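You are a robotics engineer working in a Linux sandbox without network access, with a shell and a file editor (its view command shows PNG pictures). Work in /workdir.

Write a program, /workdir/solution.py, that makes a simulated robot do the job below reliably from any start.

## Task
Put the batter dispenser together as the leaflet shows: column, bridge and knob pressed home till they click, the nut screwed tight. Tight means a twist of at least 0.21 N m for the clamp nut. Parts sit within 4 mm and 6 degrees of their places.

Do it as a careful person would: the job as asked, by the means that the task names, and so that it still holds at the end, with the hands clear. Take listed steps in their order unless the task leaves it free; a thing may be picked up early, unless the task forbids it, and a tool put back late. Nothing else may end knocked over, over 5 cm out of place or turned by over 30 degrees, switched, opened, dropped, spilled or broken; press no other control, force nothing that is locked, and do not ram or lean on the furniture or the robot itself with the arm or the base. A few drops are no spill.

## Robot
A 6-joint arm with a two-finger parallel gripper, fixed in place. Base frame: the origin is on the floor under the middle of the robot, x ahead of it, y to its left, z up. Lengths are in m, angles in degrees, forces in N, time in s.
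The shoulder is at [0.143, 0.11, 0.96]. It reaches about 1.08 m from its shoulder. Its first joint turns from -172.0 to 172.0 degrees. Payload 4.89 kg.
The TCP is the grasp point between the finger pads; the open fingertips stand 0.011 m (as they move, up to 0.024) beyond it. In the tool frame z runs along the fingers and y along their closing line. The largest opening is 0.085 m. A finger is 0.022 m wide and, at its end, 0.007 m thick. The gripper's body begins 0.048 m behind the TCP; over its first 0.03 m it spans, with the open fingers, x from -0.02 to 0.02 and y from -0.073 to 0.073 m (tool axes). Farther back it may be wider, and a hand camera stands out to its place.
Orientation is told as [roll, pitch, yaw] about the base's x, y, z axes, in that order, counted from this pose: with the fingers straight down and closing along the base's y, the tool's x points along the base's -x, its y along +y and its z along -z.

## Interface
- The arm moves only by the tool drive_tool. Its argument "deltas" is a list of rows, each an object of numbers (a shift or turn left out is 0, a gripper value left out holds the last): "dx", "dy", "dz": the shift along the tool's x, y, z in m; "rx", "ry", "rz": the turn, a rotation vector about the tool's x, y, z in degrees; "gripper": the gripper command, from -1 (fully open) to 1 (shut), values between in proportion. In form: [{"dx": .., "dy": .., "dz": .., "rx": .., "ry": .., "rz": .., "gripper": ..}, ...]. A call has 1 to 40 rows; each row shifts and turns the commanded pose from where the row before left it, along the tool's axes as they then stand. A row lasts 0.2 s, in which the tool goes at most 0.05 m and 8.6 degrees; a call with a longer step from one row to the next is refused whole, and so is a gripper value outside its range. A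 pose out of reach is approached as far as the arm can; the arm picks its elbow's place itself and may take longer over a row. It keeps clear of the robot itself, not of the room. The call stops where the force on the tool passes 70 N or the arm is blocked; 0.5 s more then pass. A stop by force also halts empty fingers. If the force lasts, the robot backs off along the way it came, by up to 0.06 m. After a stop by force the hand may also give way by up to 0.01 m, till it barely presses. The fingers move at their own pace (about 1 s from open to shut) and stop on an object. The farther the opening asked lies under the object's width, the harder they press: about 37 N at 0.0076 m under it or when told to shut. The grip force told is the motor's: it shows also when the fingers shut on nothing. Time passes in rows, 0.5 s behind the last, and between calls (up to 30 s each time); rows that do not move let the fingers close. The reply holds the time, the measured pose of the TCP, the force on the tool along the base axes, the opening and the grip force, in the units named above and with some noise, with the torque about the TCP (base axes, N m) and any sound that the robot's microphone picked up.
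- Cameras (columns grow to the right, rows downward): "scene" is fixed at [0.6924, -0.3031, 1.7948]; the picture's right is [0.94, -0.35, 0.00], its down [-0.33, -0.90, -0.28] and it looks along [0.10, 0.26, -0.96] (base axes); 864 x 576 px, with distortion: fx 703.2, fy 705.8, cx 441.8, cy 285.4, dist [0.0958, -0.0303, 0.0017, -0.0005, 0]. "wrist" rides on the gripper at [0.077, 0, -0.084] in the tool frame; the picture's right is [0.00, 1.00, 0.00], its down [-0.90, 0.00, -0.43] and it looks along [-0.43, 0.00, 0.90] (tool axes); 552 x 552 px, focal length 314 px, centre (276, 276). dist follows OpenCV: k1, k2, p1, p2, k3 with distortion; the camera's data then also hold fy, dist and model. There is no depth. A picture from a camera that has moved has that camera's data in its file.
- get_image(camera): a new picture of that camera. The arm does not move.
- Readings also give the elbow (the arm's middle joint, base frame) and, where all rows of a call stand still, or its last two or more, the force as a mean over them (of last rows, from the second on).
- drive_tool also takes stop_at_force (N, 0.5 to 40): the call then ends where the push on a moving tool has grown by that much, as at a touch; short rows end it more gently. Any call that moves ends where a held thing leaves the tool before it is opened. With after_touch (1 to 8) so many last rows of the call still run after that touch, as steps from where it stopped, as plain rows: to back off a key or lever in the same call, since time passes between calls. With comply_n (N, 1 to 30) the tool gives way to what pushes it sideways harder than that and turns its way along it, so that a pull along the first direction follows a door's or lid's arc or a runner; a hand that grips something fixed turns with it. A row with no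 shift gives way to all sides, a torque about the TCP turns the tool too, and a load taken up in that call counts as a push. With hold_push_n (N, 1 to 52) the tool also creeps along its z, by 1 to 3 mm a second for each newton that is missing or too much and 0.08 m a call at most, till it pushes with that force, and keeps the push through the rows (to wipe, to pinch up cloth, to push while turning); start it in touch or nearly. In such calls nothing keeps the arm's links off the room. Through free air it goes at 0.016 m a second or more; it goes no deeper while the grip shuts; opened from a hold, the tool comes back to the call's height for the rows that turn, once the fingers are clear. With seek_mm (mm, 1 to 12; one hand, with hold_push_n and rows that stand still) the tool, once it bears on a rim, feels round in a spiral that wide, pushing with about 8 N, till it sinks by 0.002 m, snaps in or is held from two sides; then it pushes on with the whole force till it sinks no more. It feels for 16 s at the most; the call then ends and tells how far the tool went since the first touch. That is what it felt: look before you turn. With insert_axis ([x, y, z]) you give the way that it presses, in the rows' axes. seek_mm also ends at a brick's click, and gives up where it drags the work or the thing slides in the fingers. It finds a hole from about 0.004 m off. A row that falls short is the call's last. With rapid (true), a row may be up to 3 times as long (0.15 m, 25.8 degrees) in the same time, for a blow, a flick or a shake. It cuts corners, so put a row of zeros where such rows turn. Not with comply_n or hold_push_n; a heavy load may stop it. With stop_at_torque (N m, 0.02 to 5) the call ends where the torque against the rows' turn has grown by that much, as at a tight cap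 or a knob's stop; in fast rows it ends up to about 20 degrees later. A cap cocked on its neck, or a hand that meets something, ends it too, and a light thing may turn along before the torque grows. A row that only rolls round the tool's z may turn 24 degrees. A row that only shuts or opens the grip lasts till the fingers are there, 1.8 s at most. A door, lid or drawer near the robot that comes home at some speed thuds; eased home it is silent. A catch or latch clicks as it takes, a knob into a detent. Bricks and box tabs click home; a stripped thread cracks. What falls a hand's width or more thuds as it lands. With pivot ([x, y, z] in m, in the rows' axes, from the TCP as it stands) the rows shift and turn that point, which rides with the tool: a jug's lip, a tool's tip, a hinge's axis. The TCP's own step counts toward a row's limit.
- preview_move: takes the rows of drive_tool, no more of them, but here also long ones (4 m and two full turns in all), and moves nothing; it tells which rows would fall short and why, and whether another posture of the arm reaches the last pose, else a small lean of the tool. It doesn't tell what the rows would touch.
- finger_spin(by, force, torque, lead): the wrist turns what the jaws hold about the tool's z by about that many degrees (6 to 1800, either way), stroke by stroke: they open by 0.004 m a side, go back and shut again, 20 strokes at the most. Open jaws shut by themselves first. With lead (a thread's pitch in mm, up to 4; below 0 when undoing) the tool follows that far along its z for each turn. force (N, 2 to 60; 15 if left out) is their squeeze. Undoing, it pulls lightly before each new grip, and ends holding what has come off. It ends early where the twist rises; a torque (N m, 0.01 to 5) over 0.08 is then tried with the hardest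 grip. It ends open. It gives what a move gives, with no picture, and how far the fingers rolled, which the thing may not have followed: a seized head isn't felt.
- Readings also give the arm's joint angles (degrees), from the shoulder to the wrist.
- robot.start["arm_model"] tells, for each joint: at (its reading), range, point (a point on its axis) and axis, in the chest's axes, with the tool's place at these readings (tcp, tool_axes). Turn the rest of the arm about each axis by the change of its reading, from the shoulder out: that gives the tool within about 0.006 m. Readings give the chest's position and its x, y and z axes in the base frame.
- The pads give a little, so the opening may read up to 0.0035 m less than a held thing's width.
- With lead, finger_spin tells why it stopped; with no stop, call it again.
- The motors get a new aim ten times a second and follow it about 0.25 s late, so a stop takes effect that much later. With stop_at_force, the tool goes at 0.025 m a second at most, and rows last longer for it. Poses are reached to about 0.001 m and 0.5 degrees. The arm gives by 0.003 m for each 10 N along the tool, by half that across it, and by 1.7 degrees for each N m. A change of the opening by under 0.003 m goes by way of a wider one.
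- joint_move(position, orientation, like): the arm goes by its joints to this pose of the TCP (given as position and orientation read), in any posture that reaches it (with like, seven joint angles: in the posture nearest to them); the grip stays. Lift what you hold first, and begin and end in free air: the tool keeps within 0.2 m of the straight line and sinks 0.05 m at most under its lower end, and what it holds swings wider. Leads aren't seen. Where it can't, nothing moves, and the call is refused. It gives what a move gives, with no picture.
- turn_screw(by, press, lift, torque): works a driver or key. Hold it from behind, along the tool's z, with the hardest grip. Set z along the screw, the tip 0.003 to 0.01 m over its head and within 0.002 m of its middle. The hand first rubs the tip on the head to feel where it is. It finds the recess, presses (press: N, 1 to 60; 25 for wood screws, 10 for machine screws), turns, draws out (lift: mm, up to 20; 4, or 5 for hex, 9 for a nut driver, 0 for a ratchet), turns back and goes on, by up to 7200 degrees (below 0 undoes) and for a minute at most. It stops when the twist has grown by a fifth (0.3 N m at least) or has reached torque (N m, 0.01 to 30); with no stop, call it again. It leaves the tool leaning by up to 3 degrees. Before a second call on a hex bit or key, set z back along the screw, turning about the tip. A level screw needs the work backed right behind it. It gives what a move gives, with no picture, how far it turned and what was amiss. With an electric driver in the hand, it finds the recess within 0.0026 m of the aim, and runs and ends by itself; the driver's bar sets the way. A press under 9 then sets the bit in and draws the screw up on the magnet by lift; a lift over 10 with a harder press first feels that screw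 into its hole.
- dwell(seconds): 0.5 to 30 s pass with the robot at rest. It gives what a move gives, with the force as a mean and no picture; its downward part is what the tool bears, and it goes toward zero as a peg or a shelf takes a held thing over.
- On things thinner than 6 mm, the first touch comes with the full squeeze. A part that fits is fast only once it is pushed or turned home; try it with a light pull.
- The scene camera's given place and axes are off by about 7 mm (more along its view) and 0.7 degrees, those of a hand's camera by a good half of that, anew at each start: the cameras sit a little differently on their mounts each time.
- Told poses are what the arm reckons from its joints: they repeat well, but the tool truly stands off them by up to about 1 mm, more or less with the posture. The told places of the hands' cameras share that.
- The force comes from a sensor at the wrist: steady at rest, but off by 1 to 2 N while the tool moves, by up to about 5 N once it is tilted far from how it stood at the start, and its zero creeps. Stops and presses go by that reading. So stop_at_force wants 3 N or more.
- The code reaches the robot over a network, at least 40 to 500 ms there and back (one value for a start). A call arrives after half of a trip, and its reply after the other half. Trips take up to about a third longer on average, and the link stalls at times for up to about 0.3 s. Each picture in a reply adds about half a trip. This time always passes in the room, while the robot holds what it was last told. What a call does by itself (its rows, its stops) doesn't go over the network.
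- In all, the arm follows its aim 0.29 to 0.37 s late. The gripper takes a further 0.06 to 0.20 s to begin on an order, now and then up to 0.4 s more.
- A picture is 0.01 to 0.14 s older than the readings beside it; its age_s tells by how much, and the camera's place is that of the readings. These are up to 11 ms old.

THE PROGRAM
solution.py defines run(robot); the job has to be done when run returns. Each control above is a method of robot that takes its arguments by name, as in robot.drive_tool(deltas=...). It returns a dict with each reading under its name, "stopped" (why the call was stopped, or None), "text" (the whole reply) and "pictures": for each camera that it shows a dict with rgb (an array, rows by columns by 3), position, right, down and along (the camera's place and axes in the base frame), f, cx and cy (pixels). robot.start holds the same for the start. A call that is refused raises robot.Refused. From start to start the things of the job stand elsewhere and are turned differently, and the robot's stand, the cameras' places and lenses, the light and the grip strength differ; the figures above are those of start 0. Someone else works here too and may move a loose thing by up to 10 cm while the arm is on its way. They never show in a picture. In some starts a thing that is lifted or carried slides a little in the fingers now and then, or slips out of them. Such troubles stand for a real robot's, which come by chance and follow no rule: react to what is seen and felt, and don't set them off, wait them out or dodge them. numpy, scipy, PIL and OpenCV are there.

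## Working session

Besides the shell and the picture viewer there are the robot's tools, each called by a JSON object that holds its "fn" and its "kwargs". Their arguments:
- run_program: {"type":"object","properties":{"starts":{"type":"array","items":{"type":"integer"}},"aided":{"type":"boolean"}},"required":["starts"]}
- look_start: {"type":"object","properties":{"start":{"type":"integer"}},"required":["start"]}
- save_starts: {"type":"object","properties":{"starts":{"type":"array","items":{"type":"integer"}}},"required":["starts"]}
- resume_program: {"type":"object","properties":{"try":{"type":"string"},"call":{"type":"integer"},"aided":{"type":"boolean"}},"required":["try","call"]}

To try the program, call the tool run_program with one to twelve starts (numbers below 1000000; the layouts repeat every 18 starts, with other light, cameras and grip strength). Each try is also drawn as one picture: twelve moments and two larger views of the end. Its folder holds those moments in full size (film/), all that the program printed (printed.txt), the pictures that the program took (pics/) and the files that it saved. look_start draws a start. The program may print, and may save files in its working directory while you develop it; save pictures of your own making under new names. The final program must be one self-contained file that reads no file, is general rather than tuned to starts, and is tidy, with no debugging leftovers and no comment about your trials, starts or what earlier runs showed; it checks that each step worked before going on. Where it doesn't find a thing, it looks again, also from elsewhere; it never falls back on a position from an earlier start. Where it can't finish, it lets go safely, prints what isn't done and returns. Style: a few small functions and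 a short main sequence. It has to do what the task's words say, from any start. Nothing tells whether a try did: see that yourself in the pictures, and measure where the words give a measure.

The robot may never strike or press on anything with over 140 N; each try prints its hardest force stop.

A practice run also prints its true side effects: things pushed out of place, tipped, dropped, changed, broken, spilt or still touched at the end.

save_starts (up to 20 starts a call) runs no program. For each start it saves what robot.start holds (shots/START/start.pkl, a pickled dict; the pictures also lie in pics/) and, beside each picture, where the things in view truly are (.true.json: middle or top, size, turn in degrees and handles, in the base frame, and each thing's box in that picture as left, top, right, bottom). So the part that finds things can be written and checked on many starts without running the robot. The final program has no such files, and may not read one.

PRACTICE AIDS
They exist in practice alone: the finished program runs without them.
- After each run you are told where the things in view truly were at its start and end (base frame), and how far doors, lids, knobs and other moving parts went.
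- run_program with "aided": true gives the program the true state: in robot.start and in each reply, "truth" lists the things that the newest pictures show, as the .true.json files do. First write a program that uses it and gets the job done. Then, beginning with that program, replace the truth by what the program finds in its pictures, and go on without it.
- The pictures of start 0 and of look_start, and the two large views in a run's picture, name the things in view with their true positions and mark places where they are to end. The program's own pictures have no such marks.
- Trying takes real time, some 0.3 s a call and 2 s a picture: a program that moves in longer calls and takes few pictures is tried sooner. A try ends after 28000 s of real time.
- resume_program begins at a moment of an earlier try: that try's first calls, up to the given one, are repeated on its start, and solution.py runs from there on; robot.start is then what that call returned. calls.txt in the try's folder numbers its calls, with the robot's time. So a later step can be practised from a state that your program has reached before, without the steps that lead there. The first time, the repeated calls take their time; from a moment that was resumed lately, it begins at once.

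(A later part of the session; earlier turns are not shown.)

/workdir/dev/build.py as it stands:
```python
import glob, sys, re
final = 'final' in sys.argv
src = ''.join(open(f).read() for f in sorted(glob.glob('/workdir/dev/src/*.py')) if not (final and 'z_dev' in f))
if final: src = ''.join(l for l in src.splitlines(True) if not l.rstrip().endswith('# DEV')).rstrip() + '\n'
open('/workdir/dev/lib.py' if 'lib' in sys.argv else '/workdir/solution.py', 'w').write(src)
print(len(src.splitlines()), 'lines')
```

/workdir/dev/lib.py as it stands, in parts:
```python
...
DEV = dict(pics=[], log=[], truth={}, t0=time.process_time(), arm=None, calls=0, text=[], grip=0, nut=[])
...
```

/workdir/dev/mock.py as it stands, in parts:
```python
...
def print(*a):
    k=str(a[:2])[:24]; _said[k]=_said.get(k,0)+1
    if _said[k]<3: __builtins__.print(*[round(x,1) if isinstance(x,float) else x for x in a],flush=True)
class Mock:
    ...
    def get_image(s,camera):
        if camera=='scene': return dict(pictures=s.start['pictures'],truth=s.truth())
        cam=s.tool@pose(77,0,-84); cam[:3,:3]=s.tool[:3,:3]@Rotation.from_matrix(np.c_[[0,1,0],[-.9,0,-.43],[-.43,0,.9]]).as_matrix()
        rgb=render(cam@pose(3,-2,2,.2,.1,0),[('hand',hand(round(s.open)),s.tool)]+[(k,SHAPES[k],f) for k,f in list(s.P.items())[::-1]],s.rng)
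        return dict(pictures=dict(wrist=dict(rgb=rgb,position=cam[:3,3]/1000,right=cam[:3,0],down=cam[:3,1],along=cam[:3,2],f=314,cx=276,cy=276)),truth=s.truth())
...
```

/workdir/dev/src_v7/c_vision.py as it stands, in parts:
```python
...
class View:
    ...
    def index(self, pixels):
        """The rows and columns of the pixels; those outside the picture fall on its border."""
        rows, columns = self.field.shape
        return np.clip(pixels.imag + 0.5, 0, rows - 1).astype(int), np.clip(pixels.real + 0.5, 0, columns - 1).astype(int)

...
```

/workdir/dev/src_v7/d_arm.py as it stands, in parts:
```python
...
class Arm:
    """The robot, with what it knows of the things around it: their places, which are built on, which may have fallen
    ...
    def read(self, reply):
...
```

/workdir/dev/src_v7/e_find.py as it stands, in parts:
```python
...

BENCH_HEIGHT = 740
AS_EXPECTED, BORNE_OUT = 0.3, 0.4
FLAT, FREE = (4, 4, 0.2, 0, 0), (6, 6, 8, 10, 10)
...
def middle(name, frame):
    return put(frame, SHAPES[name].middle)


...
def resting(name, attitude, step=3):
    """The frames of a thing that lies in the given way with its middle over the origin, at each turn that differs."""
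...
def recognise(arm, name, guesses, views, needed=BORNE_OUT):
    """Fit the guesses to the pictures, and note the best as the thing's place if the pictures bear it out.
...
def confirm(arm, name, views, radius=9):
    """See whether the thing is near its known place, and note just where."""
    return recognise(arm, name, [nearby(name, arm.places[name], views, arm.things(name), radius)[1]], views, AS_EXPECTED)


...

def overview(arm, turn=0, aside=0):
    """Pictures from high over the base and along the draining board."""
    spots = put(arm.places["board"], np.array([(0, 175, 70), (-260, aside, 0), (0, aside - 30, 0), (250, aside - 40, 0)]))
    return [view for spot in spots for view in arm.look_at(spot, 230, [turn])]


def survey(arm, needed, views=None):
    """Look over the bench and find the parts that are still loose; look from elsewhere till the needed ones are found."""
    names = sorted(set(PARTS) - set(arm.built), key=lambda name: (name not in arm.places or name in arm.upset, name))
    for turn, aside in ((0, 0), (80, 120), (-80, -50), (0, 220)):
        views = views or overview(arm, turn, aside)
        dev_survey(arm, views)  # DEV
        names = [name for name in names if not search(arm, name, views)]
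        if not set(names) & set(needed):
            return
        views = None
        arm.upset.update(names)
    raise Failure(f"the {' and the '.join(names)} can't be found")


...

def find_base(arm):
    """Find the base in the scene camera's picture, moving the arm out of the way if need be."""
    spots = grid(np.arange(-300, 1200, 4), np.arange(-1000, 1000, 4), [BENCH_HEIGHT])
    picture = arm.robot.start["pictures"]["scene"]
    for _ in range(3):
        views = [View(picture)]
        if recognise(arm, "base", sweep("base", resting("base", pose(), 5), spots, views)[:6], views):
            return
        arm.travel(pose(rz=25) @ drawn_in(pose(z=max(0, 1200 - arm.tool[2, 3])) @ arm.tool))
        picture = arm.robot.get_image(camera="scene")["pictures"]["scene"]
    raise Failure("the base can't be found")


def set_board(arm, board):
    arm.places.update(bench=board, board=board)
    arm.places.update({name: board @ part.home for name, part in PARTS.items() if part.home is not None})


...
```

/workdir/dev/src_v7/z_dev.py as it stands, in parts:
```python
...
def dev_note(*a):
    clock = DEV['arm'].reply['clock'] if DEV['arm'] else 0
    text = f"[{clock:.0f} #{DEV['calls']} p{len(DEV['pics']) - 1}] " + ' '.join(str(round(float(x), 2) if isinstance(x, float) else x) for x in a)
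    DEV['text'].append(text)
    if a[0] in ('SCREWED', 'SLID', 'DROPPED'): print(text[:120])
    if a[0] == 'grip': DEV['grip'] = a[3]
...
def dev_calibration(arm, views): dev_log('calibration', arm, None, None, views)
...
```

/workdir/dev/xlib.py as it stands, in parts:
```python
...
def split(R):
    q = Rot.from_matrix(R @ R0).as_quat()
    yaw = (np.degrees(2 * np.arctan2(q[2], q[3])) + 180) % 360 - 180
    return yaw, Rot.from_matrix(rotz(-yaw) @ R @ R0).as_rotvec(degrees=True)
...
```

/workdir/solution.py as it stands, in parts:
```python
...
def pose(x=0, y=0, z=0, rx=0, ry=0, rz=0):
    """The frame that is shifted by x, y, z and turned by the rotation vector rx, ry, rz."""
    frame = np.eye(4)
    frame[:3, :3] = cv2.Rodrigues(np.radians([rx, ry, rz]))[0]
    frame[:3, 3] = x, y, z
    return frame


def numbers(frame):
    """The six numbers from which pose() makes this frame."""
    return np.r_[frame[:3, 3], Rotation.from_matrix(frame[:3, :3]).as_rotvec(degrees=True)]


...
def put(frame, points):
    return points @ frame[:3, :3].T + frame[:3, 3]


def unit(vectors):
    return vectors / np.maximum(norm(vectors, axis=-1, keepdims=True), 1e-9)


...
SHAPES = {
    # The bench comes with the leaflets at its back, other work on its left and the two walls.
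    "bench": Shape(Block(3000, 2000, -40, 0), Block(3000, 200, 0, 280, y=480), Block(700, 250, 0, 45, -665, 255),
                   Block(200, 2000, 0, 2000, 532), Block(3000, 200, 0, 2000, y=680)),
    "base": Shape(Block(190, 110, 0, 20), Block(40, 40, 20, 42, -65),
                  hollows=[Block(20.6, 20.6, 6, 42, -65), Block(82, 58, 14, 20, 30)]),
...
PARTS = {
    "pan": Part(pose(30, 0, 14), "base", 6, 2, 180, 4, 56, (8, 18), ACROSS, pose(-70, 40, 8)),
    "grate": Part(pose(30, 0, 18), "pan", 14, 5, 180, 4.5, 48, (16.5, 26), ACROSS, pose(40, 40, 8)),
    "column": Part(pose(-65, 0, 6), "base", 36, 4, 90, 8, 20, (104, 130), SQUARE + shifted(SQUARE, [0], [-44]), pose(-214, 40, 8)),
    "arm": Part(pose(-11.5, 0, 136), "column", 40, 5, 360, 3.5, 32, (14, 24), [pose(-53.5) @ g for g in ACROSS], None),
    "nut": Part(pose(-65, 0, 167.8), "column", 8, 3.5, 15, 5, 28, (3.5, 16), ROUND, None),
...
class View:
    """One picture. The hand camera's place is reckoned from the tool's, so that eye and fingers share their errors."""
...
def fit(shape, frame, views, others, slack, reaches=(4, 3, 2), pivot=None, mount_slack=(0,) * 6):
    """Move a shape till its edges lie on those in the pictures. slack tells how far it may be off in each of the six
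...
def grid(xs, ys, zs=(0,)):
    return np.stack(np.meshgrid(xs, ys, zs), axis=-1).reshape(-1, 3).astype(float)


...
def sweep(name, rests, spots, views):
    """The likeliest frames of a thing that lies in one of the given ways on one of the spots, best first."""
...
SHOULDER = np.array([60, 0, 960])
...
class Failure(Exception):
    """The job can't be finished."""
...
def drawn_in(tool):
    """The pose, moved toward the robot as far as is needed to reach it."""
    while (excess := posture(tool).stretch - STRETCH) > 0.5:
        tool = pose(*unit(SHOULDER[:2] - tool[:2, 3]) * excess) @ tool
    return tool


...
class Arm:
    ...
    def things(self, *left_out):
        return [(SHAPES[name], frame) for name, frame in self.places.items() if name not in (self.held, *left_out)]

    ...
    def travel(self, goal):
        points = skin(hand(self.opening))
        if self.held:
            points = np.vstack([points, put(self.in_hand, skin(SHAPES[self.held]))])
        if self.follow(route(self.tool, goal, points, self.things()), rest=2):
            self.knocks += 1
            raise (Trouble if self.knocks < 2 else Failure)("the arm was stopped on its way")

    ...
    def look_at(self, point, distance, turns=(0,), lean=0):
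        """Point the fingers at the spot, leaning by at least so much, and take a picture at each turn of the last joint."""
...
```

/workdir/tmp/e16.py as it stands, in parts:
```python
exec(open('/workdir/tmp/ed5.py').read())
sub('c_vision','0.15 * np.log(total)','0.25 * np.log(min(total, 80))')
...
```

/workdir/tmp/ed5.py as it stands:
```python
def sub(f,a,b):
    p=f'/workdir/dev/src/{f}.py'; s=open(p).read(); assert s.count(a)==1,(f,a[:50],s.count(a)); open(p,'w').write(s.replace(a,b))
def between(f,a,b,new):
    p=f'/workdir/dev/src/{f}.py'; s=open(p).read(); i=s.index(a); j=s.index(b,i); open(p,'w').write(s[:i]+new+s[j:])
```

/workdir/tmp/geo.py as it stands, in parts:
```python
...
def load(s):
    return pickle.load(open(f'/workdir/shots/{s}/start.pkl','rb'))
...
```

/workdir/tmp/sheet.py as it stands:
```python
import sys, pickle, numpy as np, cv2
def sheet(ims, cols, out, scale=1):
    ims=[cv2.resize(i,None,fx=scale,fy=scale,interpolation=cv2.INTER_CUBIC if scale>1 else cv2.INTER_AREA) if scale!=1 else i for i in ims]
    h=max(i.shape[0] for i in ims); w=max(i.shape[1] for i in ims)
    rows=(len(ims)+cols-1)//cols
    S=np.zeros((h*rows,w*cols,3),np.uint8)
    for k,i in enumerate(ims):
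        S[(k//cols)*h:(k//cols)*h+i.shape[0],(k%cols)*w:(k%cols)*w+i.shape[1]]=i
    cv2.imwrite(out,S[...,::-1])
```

View /workdir/tmp/a.png

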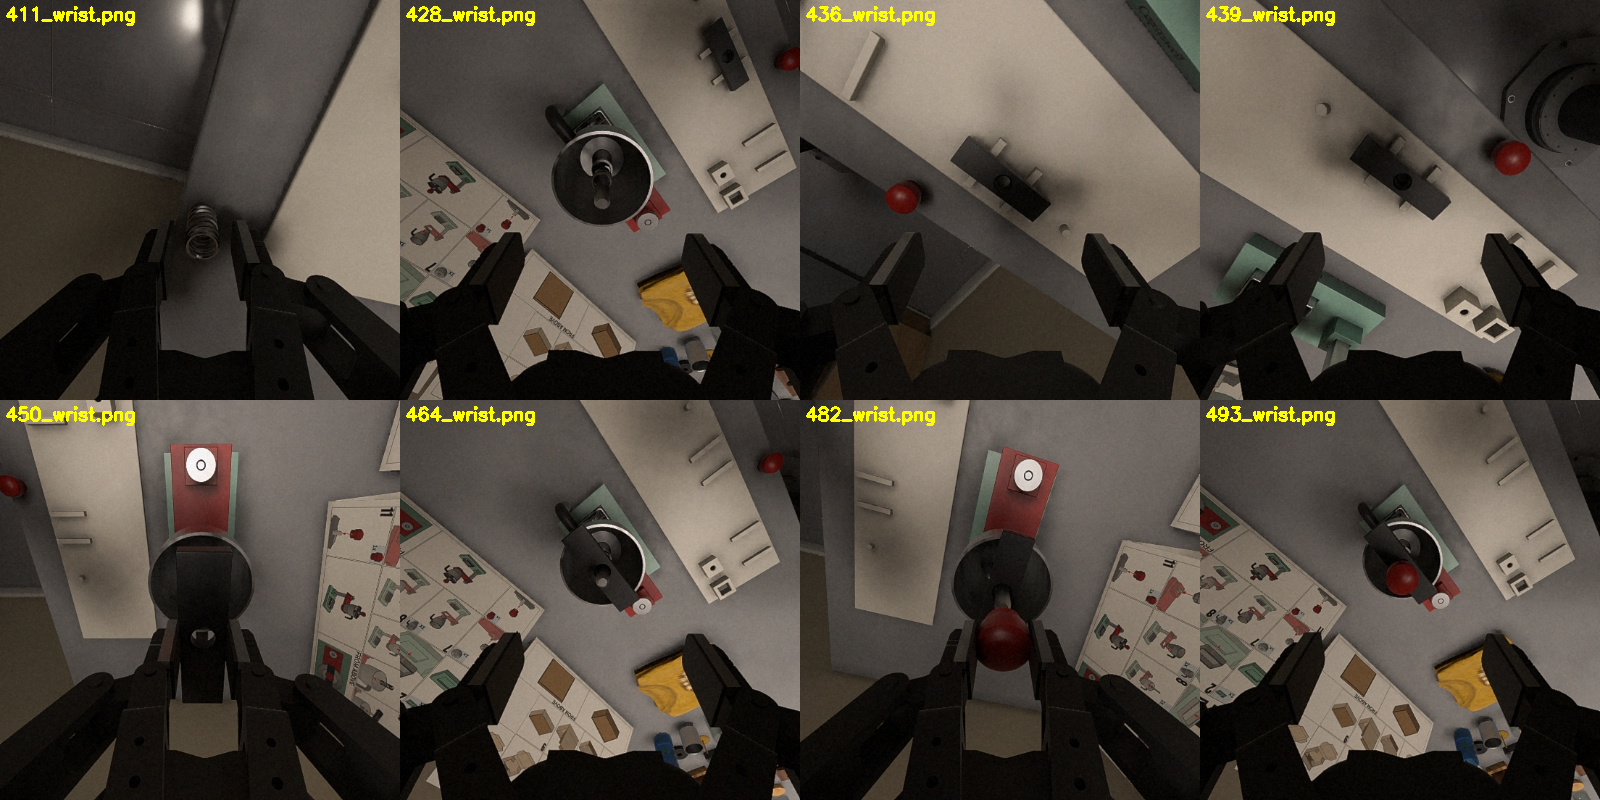

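```bash
cd /workdir && python - <<'E'
import cv2, numpy as np
sel=[f'runs/028_start210/pics/{n}_wrist.png' for n in (204,208,210,213,215,219,222,230)]
ims=[cv2.putText(cv2.resize(cv2.imread(f),(400,400)),f.split('/')[-1],(5,20),0,0.6,(0,255,255),2) for f in sel]
cv2.imwrite('tmp/a.png',np.vstack([np.hstack(ims[:4]),np.hstack(ims[4:])]))
E
```

```text
(no output)
```

View /workdir/tmp/a.png

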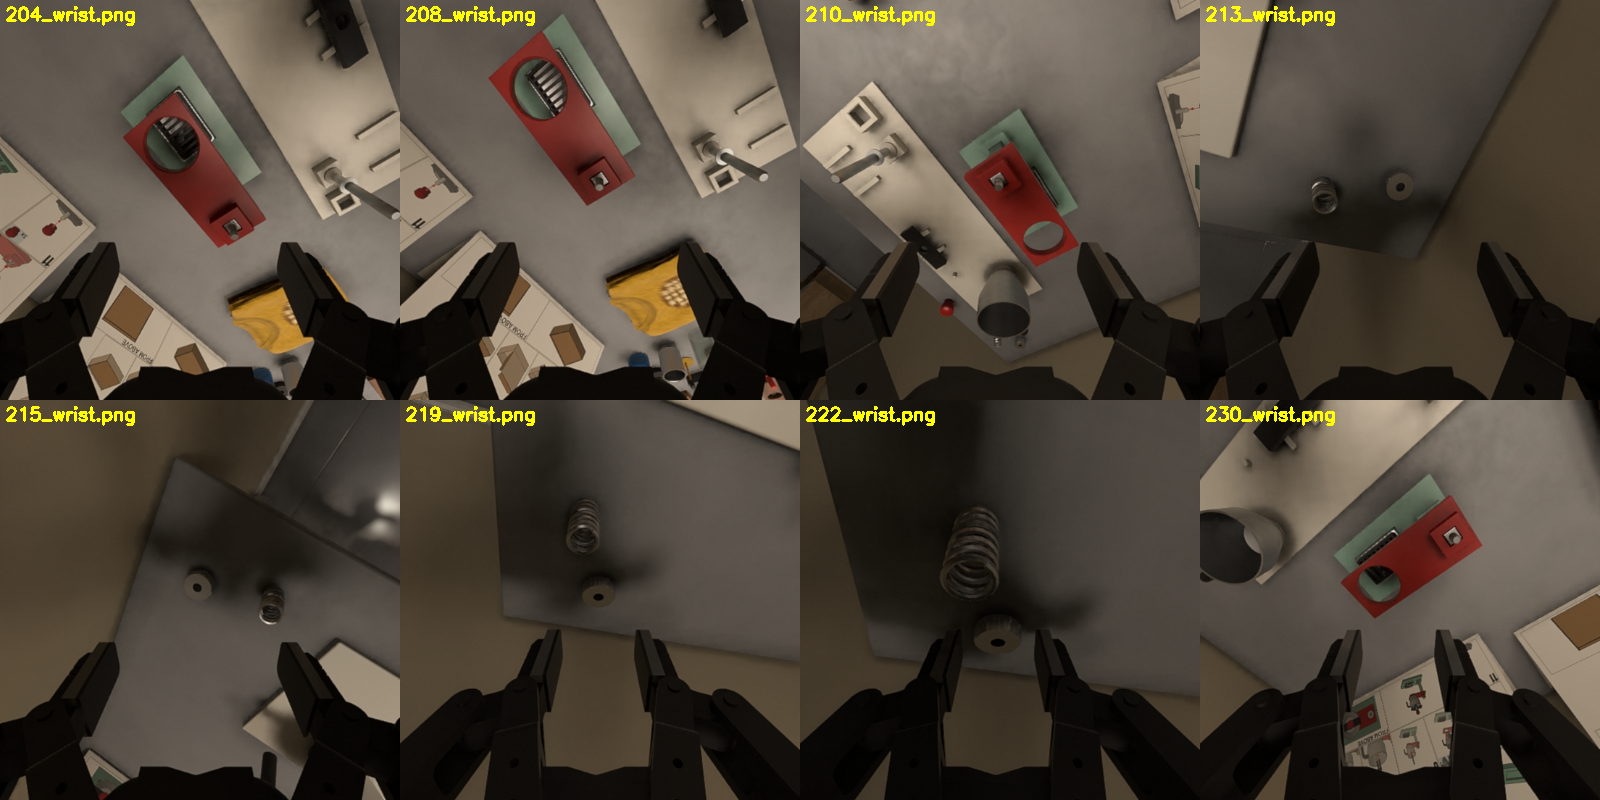

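```bash
cd /workdir; ls runs/024_start19 | head; sed -n 1,60p dev/t.py; awk 'length>135' solution.py
```

```text
calls.txt
film
film.png
log.pkl
log.txt
pics
printed.txt
solution.py
import sys, pickle, time, json; sys.path[:0]=['/workdir/tmp','/workdir/dev']
from lib import *
from sheet import sheet
np.set_printoptions(suppress=True, precision=2, linewidth=160)
def over(v, items, others=(), k=4, pad=14, box=None, gam=0.75, dots=True):
    px=[v.project(f, v.visible(s,f,[o for o in list(items)+list(others) if o[0] is not s])[:,:3]) for s,f in items]
    px=np.concatenate(px)
    if box is None:
        if not len(px): return np.zeros((50,50,3),np.uint8)
        box=(int(max(0,px.real.min()-pad)),int(max(0,px.imag.min()-pad)),int(px.real.max()+pad),int(px.imag.max()+pad))
    x0,y0,x1,y1=box
    if k>20: k=k/max(x1-x0,y1-y0)
    im=cv2.resize((255*(np.clip(v.image[y0:y1,x0:x1],0,255)/255)**gam).astype(np.uint8),None,fx=k,fy=k,interpolation=cv2.INTER_CUBIC)
    if dots:
      for u in (px-(x0+1j*y0)+.5+.5j)*k-.5-.5j: cv2.circle(im,(int(u.real*8),int(u.imag*8)),9,(255,255,0),-1,cv2.LINE_AA,3)
    return im
import glob
class Run:
    def __init__(s, n):
        a=str(n).split('_'); s.dir=glob.glob(f'/workdir/runs/{int(a[0]):03d}_'+('start'+a[1] if len(a)>1 else '*'))[0]; d=pickle.load(open(s.dir+'/log.pkl','rb')); s.pics=d['pics']; s.log=d['log']; s.mount=s.log[-1]['mount']
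    def view(s,i,mount=None):
        p=dict(s.pics[i]); p['rgb']=cv2.imdecode(p['rgb'],1)
        if 'dist' in p: return View(p)
        m=s.mount if mount is None else mount; v=View(p,p['tool'],m if m[0,3]>50 else inv(p['tool'])@told_place(p)@m,p['opening']); v.number=i; v.tool=p['tool']; v.opening=p['opening']; v.truth={NAMES[t['name']]:t for t in p['truth'] or [] if t['name'] in NAMES}; return v
    def others(s,e):
        o=[(SHAPES[k],f) for k,f in e['places'].items() if k not in (e['name'],e['held'])]
        if e['held'] and e['held']!=e['name']: o.append((SHAPES[e['held']],e['tool']@e['in_hand']))
        return o
    def show(s,e,k=460,full=False,j=-1,**kw):
        v=s.view(e['pics'][j]); im=over(v,[(SHAPES[e['name']],e['frame'])],s.others(e),k=k,box=(0,0,552,552) if full else None,**kw)
        cv2.putText(im,f"{e['kind']} {e['name']} p{e['pics'][j]} {e.get('score',0):.2f}",(4,14),0,0.5,(0,255,255),1); return im
        corners = [drawn_in(pose(*unit(SHOULDER[:2] - end[:2, 3]) * inward, max(0, height - end[2, 3])) @ end) for end in (start, goal)]
        stands = np.array([arm.places[on] @ at for on, at in (("base", PARTS[name].seat), ("board", PARTS[name].home)) if at is not None])
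```

```bash
cd /workdir && python - <<'E' 2>&1 | cut -c1-260
import pickle, glob
d=pickle.load(open('runs/024_start19/log.pkl','rb'))
p=[x for x in d['pics'] if x.get('truth')]
t=[t for t in p[-1]['truth'] if 'nut' in t['name']]; print(t)
for r in sorted(glob.glob('runs/024_start*')+glob.glob('runs/027_start*')):
    try: d=pickle.load(open(r+'/log.pkl','rb'))
    except Exception as e: continue
    seq=[]
    for x in d['pics']:
        T={t['name']:t for t in x.get('truth') or []}
        if 'clamp nut' in T:
            n=T['clamp nut']; key=[k for k in n if 'turn' in k][0]; mid=n.get('middle') or n.get('top')
            if mid[2]>0.9 and mid[2]<0.92:
                c=T.get('stand column',{}).get(key); a=T.get('ring arm',{}).get(key)
                s=(round(mid[2]*1000),round(n[key]),c and round(c),a and round(a))
                if not seq or seq[-1][:2]!=s[:2]: seq.append(s)
    print(r[5:],seq)
E
grep -n -i "nut\|torq" runs/024_start19/log.txt | cut -c1-240 | tail -8
```

```text
[{'name': 'clamp nut', 'centre': [0.852, 0.223, 0.908], 'size': [0.028, 0.028, 0.016], 'yaw': 41.0, 'tilt': 0, 'foot_top_z': [0.9, 0.916]}]
Traceback (most recent call last):
  File "<stdin>", line 12, in <module>
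IndexError: list index out of range
78:[419 #169 p52] grip nut 27 27.1 [ 0.3  0.9 -0.5 -0.2 -0.0  0.3] lean 28.0 
79:[422 #170 p52] load nut 0.6
80:[429 #172 p53] held nut 0.29 0.66 0.67 [-0.3  0.1 -0.5 -0.0  0.0  0.0] err [-0.4 -0.6  0.6] tilt 0/0
82:[434 #175 p53] touch nut [-0.1 -0.3  1.1] F [-2.1 -0.9  1.9] M [ 12.0 -12.0   8.0] o 27 stop
83:[452 #182 p55] seen nut 0.76 0.76/0.75 [-0.2 -0.6  0.1  0.0  0.0  0.0] err [ 0.1 -0.9 -0.2] tilt 0/0
84:[452 #182 p55] sits nut [-0.2 -0.6  0.1] 0.06 0.0
106:[686 #263 p55] STOP stopped in row 7: the torque grew by the amount asked; the commanded pose is now the measured one
111:[714 #289 p56] SCREWED 19 grip 27.1 torques [(33, 86)]
```

```bash
cd /workdir && python - <<'E' 2>&1 | cut -c1-260
import pickle, glob, re
for r in sorted(glob.glob('runs/024_start*')+glob.glob('runs/027_start*')):
    try: d=pickle.load(open(r+'/log.pkl','rb'))
    except Exception as e: continue
    seq=[]
    for x in d['pics']:
        T={t['name']:t for t in x.get('truth') or []}
        if 'clamp nut' in T:
            n=T['clamp nut']; mid=n['centre']
            if 0.9<mid[2]<0.92:
                c=T.get('stand column',{}).get('yaw'); a=T.get('ring arm',{}).get('yaw')
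                s=(round(mid[2]*1000),round(n['yaw']),c and round(c),a and round(a))
                if not seq or seq[-1][:2]!=s[:2]: seq.append(s)
    print(r[5:],seq, re.findall(r'SCREWED.*',open(r+'/log.txt').read()))
E
```

```text
024_start19 [(916, 60, -45, -45), (908, 39, -47, -47), (908, 41, -45, -45)] ['SCREWED 19 grip 27.1 torques [(33, 86)]']
024_start21 [(916, 32, -45, -45), (908, 9, -47, -47), (908, 10, -45, -45)] ['SCREWED 19 grip 38.5 torques [(35, 56)]']
024_start22 [(916, -48, -45, -45), (908, -70, -47, -47), (908, -69, -45, -45)] ['SCREWED 19 grip 28.6 torques [(34, -23)]']
024_start25 [(916, -106, -45, -45), (908, -127, -47, -47), (908, -125, -45, -45)] ['SCREWED 19 grip 35.8 torques [(33, -80)]']
024_start26 [] []
024_start27 [(916, -161, -45, -45), (908, 179, -47, -47), (908, -179, -45, -45), (908, 179, -46, -47)] ['SCREWED 19 grip 42.8 torques [(31, 226)]']
024_start28 [(916, 174, -135, -45), (908, 152, -137, -47), (908, 153, -135, -45)] ['SCREWED 19 grip 44.0 torques [(33, 199)]']
024_start31 [(916, 105, -45, -45), (908, 83, -47, -47), (908, 84, -45, -45)] ['SCREWED 19 grip 28.9 torques [(31, 130)]']
024_start34 [(916, 81, -45, -45), (908, 58, -47, -47), (908, 60, -45, -45)] ['SCREWED 19 grip 41.0 torques [(34, 105)]']
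024_start35 [(916, 88, -45, -45), (908, 67, -47, -47), (908, 68, -45, -45)] ['SCREWED 19 grip 44.8 torques [(30, 114)]']
024_start36 [(916, 7, -45, -45), (908, -15, -47, -47), (908, -13, -45, -45)] ['SCREWED 19 grip 25.7 torques [(31, 32)]']
024_start47 [(916, 135, -45, -45), (908, 112, -47, -47), (908, 114, -45, -45)] ['SCREWED 19 grip 40.0 torques [(30, 159)]']
027_start101 [(916, 135, -45, -45), (908, 114, -47, -47), (908, 116, -45, -45)] ['SCREWED 19 grip 43.8 torques [(33, 161)]']
027_start102 [(916, -48, -46, -46), (908, -68, -47, -47), (908, -66, -45, -45), (908, -67, -46, -46)] ['SCREWED 19 grip 33.1 torques [(30, -21)]']
027_start103 [(916, 108, -45, -45), (908, 86, -47, -47), (908, 88, -45, -45)] ['SCREWED 19 grip 41.9 torques [(31, 133)]']
027_start104 [(916, 60, -45, -45), (908, 37, -47, -47), (908, 38, -45, -45)] ['SCREWED 19 grip 34.2 torques [(35, 84)]']
027_start105 [(916, -32, -45, -45), (908, -55, -47, -47), (908, -53, -45, -45)] ['SCREWED 19 grip 24.7 torques [(35, -8)]']
027_start106 [(916, 80, -45, -45), (908, 59, -47, -47), (908, 61, -45, -45)] ['SCREWED 19 grip 38.0 torques [(35, 106)]']
027_start107 [(916, 76, -45, -45), (908, 56, -47, -47), (908, 57, -45, -45), (908, 58, -44, -45)] ['SCREWED 19 grip 34.4 torques [(31, 103)]']
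027_start108 [(916, 2, -45, -45), (908, -18, -47, -47), (908, -17, -45, -45), (908, -18, -46, -46)] ['SCREWED 19 grip 24.3 torques [(32, 29)]']
027_start109 [(916, 60, -45, -45), (908, 37, -47, -47), (908, 39, -45, -45)] ['SCREWED 19 grip 29.9 torques [(36, 84)]']
027_start110 [] []
027_start111 [(916, 32, -45, -45), (908, 11, -47, -47), (908, 13, -45, -45)] ['SCREWED 21 grip 25.5 torques [(30, 58)]']
027_start113 [(916, 135, -45, -45), (908, 112, -47, -47), (908, 113, -45, -45)] ['SCREWED 19 grip 31.1 torques [(32, 159)]']
```

```bash
cd /workdir && python - <<'E'
exec(open('/workdir/tmp/ed5.py').read())
s=open('dev/src/e_find.py').read()
print(s[s.index('def find_base'):])
E
grep -n "def \|^[a-z_]* = " dev/src/z_dev.py | head -40
```

```text
def find_base(arm):
    """Find the base in the scene camera's picture, moving the arm out of the way if need be."""
    spots = grid(np.arange(-300, 1200, 4), np.arange(-1000, 1000, 4), [BENCH_HEIGHT])
    picture = arm.robot.start["pictures"]["scene"]
    for _ in range(3):
        views = [View(picture)]
        if recognise(arm, "base", sweep("base", resting("base", pose(), 5), spots, views)[:6], views):
            return
        arm.travel(pose(rz=25) @ drawn_in(pose(z=max(0, 1200 - arm.tool[2, 3])) @ arm.tool))
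        picture = arm.robot.get_image(camera="scene")["pictures"]["scene"]
    raise Failure("the base can't be found")


def set_board(arm, board):
    arm.places.update(bench=board, board=board)
    arm.places.update({name: board @ part.home for name, part in PARTS.items() if part.home is not None})


def calibrate(arm):
    """Look at the base from several sides, to learn its place and how the hand camera sits on its mount."""
    set_board(arm, arm.places["base"] @ pose(y=-175))
    views = arm.look_at(arm.places["base"][:3, 3], 250)
    confirm(arm, "base", views, radius=36)
    base = arm.places["base"]
    set_board(arm, base @ pose(y=-175))
    spot = put(base, np.array([0, 0, 20]))
    views += arm.look_at(spot, 130, lean=35) + arm.look_at(spot, 85, (-135, -45, 45, 135))
    dev_calibration(arm, views)  # DEV
    for reaches in ((30, 22, 16, 11, 7, 5), (4, 3, 2)):
        base, shift = fit(SHAPES["base"], base, views, arm.things("base"), (10, 10, 10, 0, 0, 2), reaches,
                          mount_slack=(4, 4, 4, 0.4, 0.4, 0.4))
        arm.mount = arm.mount @ shift
        for view in views:
            view.shift(shift)
    dev_note("mount", numbers(base))  # DEV
    set_board(arm, base @ pose(y=-175))
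    if not recognise(arm, "base", [base], views):
        raise Failure("the hand camera doesn't show the base")
    return views


def find_parts(arm):
    """Find the base, the draining board before it, and all the parts."""
    find_base(arm)
    views = calibrate(arm) + overview(arm)
    if not any(confirm(arm, "board", views[-4:], radius) for radius in (9, 45)):
        raise Failure("the draining board can't be found")
    set_board(arm, arm.places["board"])
    survey(arm, PARTS, views)
    arm.first_views = views[-4:]



8:def dev_note(*a):
14:def dev_truth(r):
20:def dev_reply(arm):
26:def dev_error(name, frame):
31:def dev_log(kind, arm, name, frame, views, **more):
34:def dev_there(arm, name, frame, score, view):
37:def dev_handle(arm, options, views):
41:def dev_seen(arm, name, frame, score, views, options):
45:def dev_survey(arm, views): dev_log('survey', arm, None, None, views)
46:def dev_calibration(arm, views): dev_log('calibration', arm, None, None, views)
47:def dev_held(arm, view):
50:def dev_slid(arm, frame, pads, scores):
54:def dev_touch(arm, tag, seat):
57:def dev_yaw(arm):
59:def dev_nut(arm, torques):
64:def dev_failure(arm):
66:def dev_verdict(arm):
76:_look = Arm.look
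77:def look(self, tool=None):
82:    def __init__(s, robot): s.robot = robot; s.start = robot.start; s.Refused = robot.Refused; dev_truth(robot.start)
83:    def seed(s):
86:    def __getattr__(s, k):
87:        def call(**a):
100:_run = run
101:def run(robot):
```

```bash
cd /workdir && python - <<'E'
exec(open('/workdir/tmp/ed5.py').read())
s=open('dev/src/e_find.py').read()
new='''def set_board(arm, board):
    arm.places.update(bench=board, board=board)
    arm.places.update({name: board @ part.home for name, part in PARTS.items() if part.home is not None})


def calibrate(arm):
    """Look at the base from several sides, to learn its place and how the hand camera sits on its mount.
    Gives the pictures, or None if they don't show the base."""
    set_board(arm, arm.places["base"] @ BOARD_GUESS)
    views = arm.look_at(arm.places["base"][:3, 3], 250)
    confirm(arm, "base", views, radius=36)
    base, mount = arm.places["base"], arm.mount
    set_board(arm, base @ BOARD_GUESS)
    spot = put(base, np.array([0, 0, 20]))
    views += arm.look_at(spot, 130, lean=35) + arm.look_at(spot, 85, (-135, -45, 45, 135))
    dev_calibration(arm, views)  # DEV
    for reaches in ((30, 22, 16, 11, 7, 5), (4, 3, 2)):
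        base, shift = fit(SHAPES["base"], base, views, arm.things("base"), (10, 10, 10, 0, 0, 2), reaches,
                          mount_slack=(4, 4, 4, 0.4, 0.4, 0.4))
        mount = mount @ shift
        for view in views:
            view.shift(shift)
    dev_note("mount", numbers(base))  # DEV
    set_board(arm, base @ BOARD_GUESS)
    if not recognise(arm, "base", [base], views):
        return None
    arm.mount = mount
    return views


def find_base(arm):
    """Find the base with the scene camera and then from near by; if need be, move the arm aside and look again.
    Gives the near pictures."""
    spots = grid(np.arange(-300, 1200, 4), np.arange(-1000, 1000, 4), [BENCH_HEIGHT])
    picture = arm.robot.start["pictures"]["scene"]
    for _ in range(3):
        views = [View(picture)]
        guesses = sweep("base", resting("base", pose(), 5), spots, views)[:6]
        if recognise(arm, "base", guesses, views) and (near := calibrate(arm)):
            return near
        arm.travel(pose(rz=25) @ drawn_in(pose(z=max(0, 1200 - arm.tool[2, 3])) @ arm.tool))
        picture = arm.robot.get_image(camera="scene")["pictures"]["scene"]
    raise Failure("the base can't be found")


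def find_board(arm):
    """Find the draining board before the base. Gives the pictures that show it."""
    for outlook in OUTLOOKS:
        views = overview(arm, *outlook)
        if any(confirm(arm, "board", views, radius) for radius in (9, 45)):
            set_board(arm, arm.places["board"])
            return views
    raise Failure("the draining board can't be found")


def find_parts(arm):
    near = find_base(arm)
    far = find_board(arm)
    survey(arm, PARTS, near + far)
    arm.first_views = far


'''
open('dev/src/e_find.py','w').write(s[:s.index('def find_base')]+new)
sub('e_find','BENCH_HEIGHT = 740\n','BENCH_HEIGHT, BOARD_GUESS = 740, pose(y=-175)\nOUTLOOKS = ((0, 0), (80, 120), (-80, -50), (0, 220))\n')
sub('e_find','''    for turn, aside in ((0, 0), (80, 120), (-80, -50), (0, 220)):
        views = views or overview(arm, turn, aside)''','''    for outlook in OUTLOOKS:
        views = views or overview(arm, *outlook)''')
sub('e_find','def overview(arm, turn=0, aside=0):','def overview(arm, turn, aside):')
sub('e_find','''        stands = np.array([arm.places[on] @ at for on, at in (("base", PARTS[name].seat), ("board", PARTS[name].home)) if at is not None])
''','''        own = {"base": PARTS[name].seat, "board": PARTS[name].home}
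        stands = np.array([arm.places[on] @ at for on, at in own.items() if at is not None])
''')
sub('d_arm','''        corners = [drawn_in(pose(*unit(SHOULDER[:2] - end[:2, 3]) * inward, max(0, height - end[2, 3])) @ end) for end in (start, goal)]
''','''        corners = [drawn_in(pose(*unit(SHOULDER[:2] - end[:2, 3]) * inward, max(0, height - end[2, 3])) @ end)
                   for end in (start, goal)]
''')
E
grep -n "overview(" dev/src/*.py dev/mock.py; python dev/build.py lib && python dev/build.py final && diff dev/final_v7.py solution.py | grep -c '^[<>]'; grep -n -B3 -A2 "choosing a grip" solution.py; (timeout 570 python dev/mock.py 17 2>&1 | tail -4)
```

```text
dev/src/e_find.py:148:def overview(arm, turn, aside):
dev/src/e_find.py:158:        views = views or overview(arm, *outlook)
dev/src/e_find.py:264:        views = overview(arm, *outlook)
1446 lines
1314 lines
81
891-    arm.first_views = far
892-
893-
894:# ---------------------------------------------------------------- choosing a grip
895-
896-BACK, LIFT, HOVER, SLACK, HOLDER = 70, 32, 26, 14, 18
[600 #270 p55] SCREWED 19 grip 40 torques [(30, 133)]
The nut took 0.30 N m.
END pan 0.2/-0/0 grate 0.4/-0/0 column 0.3/-0/0 arm 0.5/-0/0 nut 0.0/0/0 hopper 0.4/-0/0 rod 0.4/0/0 spring 0.5/0/0 bridge 0.5/-0/0 knob 0.2/0/0
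clicks 3 cpu 209 clock 979.6000000000568
```

```bash
cd /workdir && tail -22 dev/mock.py | cut -c1-220
```

```text
                    return s.reply('touch, as was asked')
                s.tool=new
                if k: s.P[k]=new@s.rel
            if s.held and not s.on:
                s.rows+=1
                for e in s.events:
                    if e[1]==s.held and s.rows==14 and e[0] in('drop','slide'):
                        s.events.remove(e); k=s.held
                        if e[0]=='slide': s.rel=inv(s.tool)@pose(z=-float(e[2]))@s.P[k]; break
                        rx,ry,rz=eval(e[2]); u,w=eval(e[3]); f=pose(rz=rz)@pose(ry=ry)@pose(rx=rx); f=pose(*put(s.B,np.array([u,w,200]))-put(f,SHAPES[k].middle))@f
                        while distances(s.others(),put(f,skin(SHAPES[k])),1).min()>0.2: f=pose(z=-.2)@f
                        s.P[k]=f; s.held=None; s.open=0; s.heard.append('thud'); return s.reply('the held thing left the tool')
        return s.reply()
    def get_image(s,camera):
        if camera=='scene': return dict(pictures=s.start['pictures'],truth=s.truth())
        cam=s.tool@pose(77,0,-84); cam[:3,:3]=s.tool[:3,:3]@Rotation.from_matrix(np.c_[[0,1,0],[-.9,0,-.43],[-.43,0,.9]]).as_matrix()
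        rgb=render(cam@pose(3,-2,2,.2,.1,0),[('hand',hand(round(s.open)),s.tool)]+[(k,SHAPES[k],f) for k,f in list(s.P.items())[::-1]],s.rng)
        return dict(pictures=dict(wrist=dict(rgb=rgb,position=cam[:3,3]/1000,right=cam[:3,0],down=cam[:3,1],along=cam[:3,2],f=314,cx=276,cy=276)),truth=s.truth())
    def truth(s): return [dict(name=INV[k],centre=(put(f,np.array(MIDDLE.get(k,SHAPES[k].middle)))/1000).tolist(),tilt=round(tilt(f)),yaw=np.degrees(np.arctan2(f[1,0],f[0,0]))) for k,f in s.P.items() if k!='base']
if __name__=='__main__':
    n=int(sys.argv[1]); m=Mock(n,[a.split(':') for a in sys.argv[2:]]); d=f'/workdir/runs/900_start{os.environ.get("TAG",n)}'; os.makedirs(d,exist_ok=True); os.chdir(d)
    lib.run(m)
```

```bash
cd /workdir && cat > tmp/k1.py <<'E'
import sys, os; sys.path[:0]=['/workdir/dev','/workdir/tmp']
import mock, lib, numpy as np
os.makedirs('/workdir/runs/900_startk',exist_ok=True); os.chdir('/workdir/runs/900_startk')
m=mock.Mock(int(sys.argv[1]),[])
rec, con, n = lib.recognise, lib.confirm, dict(base=0, board=0)
def recognise(arm,name,guesses,views,*a):
    if name=='base' and len(views)==6:
        n['base']+=1
        if n['base']==1: print('base refused'); return False
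    return rec(arm,name,guesses,views,*a)
def confirm(arm,name,views,*a,**k):
    if name=='board':
        n['board']+=1
        if n['board']<3: print('board refused'); return False
    return con(arm,name,views,*a,**k)
lib.recognise, lib.confirm = recognise, confirm
arm=lib.Arm(m); lib.find_parts(arm)
print(n, {k:round(float(np.linalg.norm(lib.middle(k,arm.places[k])-lib.middle(k,f))),1) for k,f in m.P.items()})
E
(timeout 500 python tmp/k1.py 5 2>&1 | tail -5) & (timeout 500 python tmp/k1.py 10 2>&1 | tail -5); wait
```

```text
base refused
board refused
board refused
{'base': 2, 'board': 3} {'board': 0.1, 'base': 0.0, 'pan': 0.1, 'grate': 0.1, 'column': 0.1, 'arm': 0.1, 'nut': 419.1, 'hopper': 0.1, 'rod': 0.3, 'spring': 0.0, 'bridge': 0.1, 'knob': 1.6}
base refused
board refused
board refused
{'base': 2, 'board': 3} {'board': 0.2, 'base': 0.1, 'pan': 0.1, 'grate': 0.0, 'column': 0.1, 'arm': 0.1, 'nut': 0.2, 'hopper': 0.1, 'rod': 0.2, 'spring': 0.2, 'bridge': 0.2, 'knob': 0.2}
```

```bash
cd /workdir && python dev/build.py final && cp solution.py dev/final_v8.py && cp -r dev/src dev/src_v8; grep -c "dev_\|DEV\|truth" solution.py
```

```text
1314 lines
0
```

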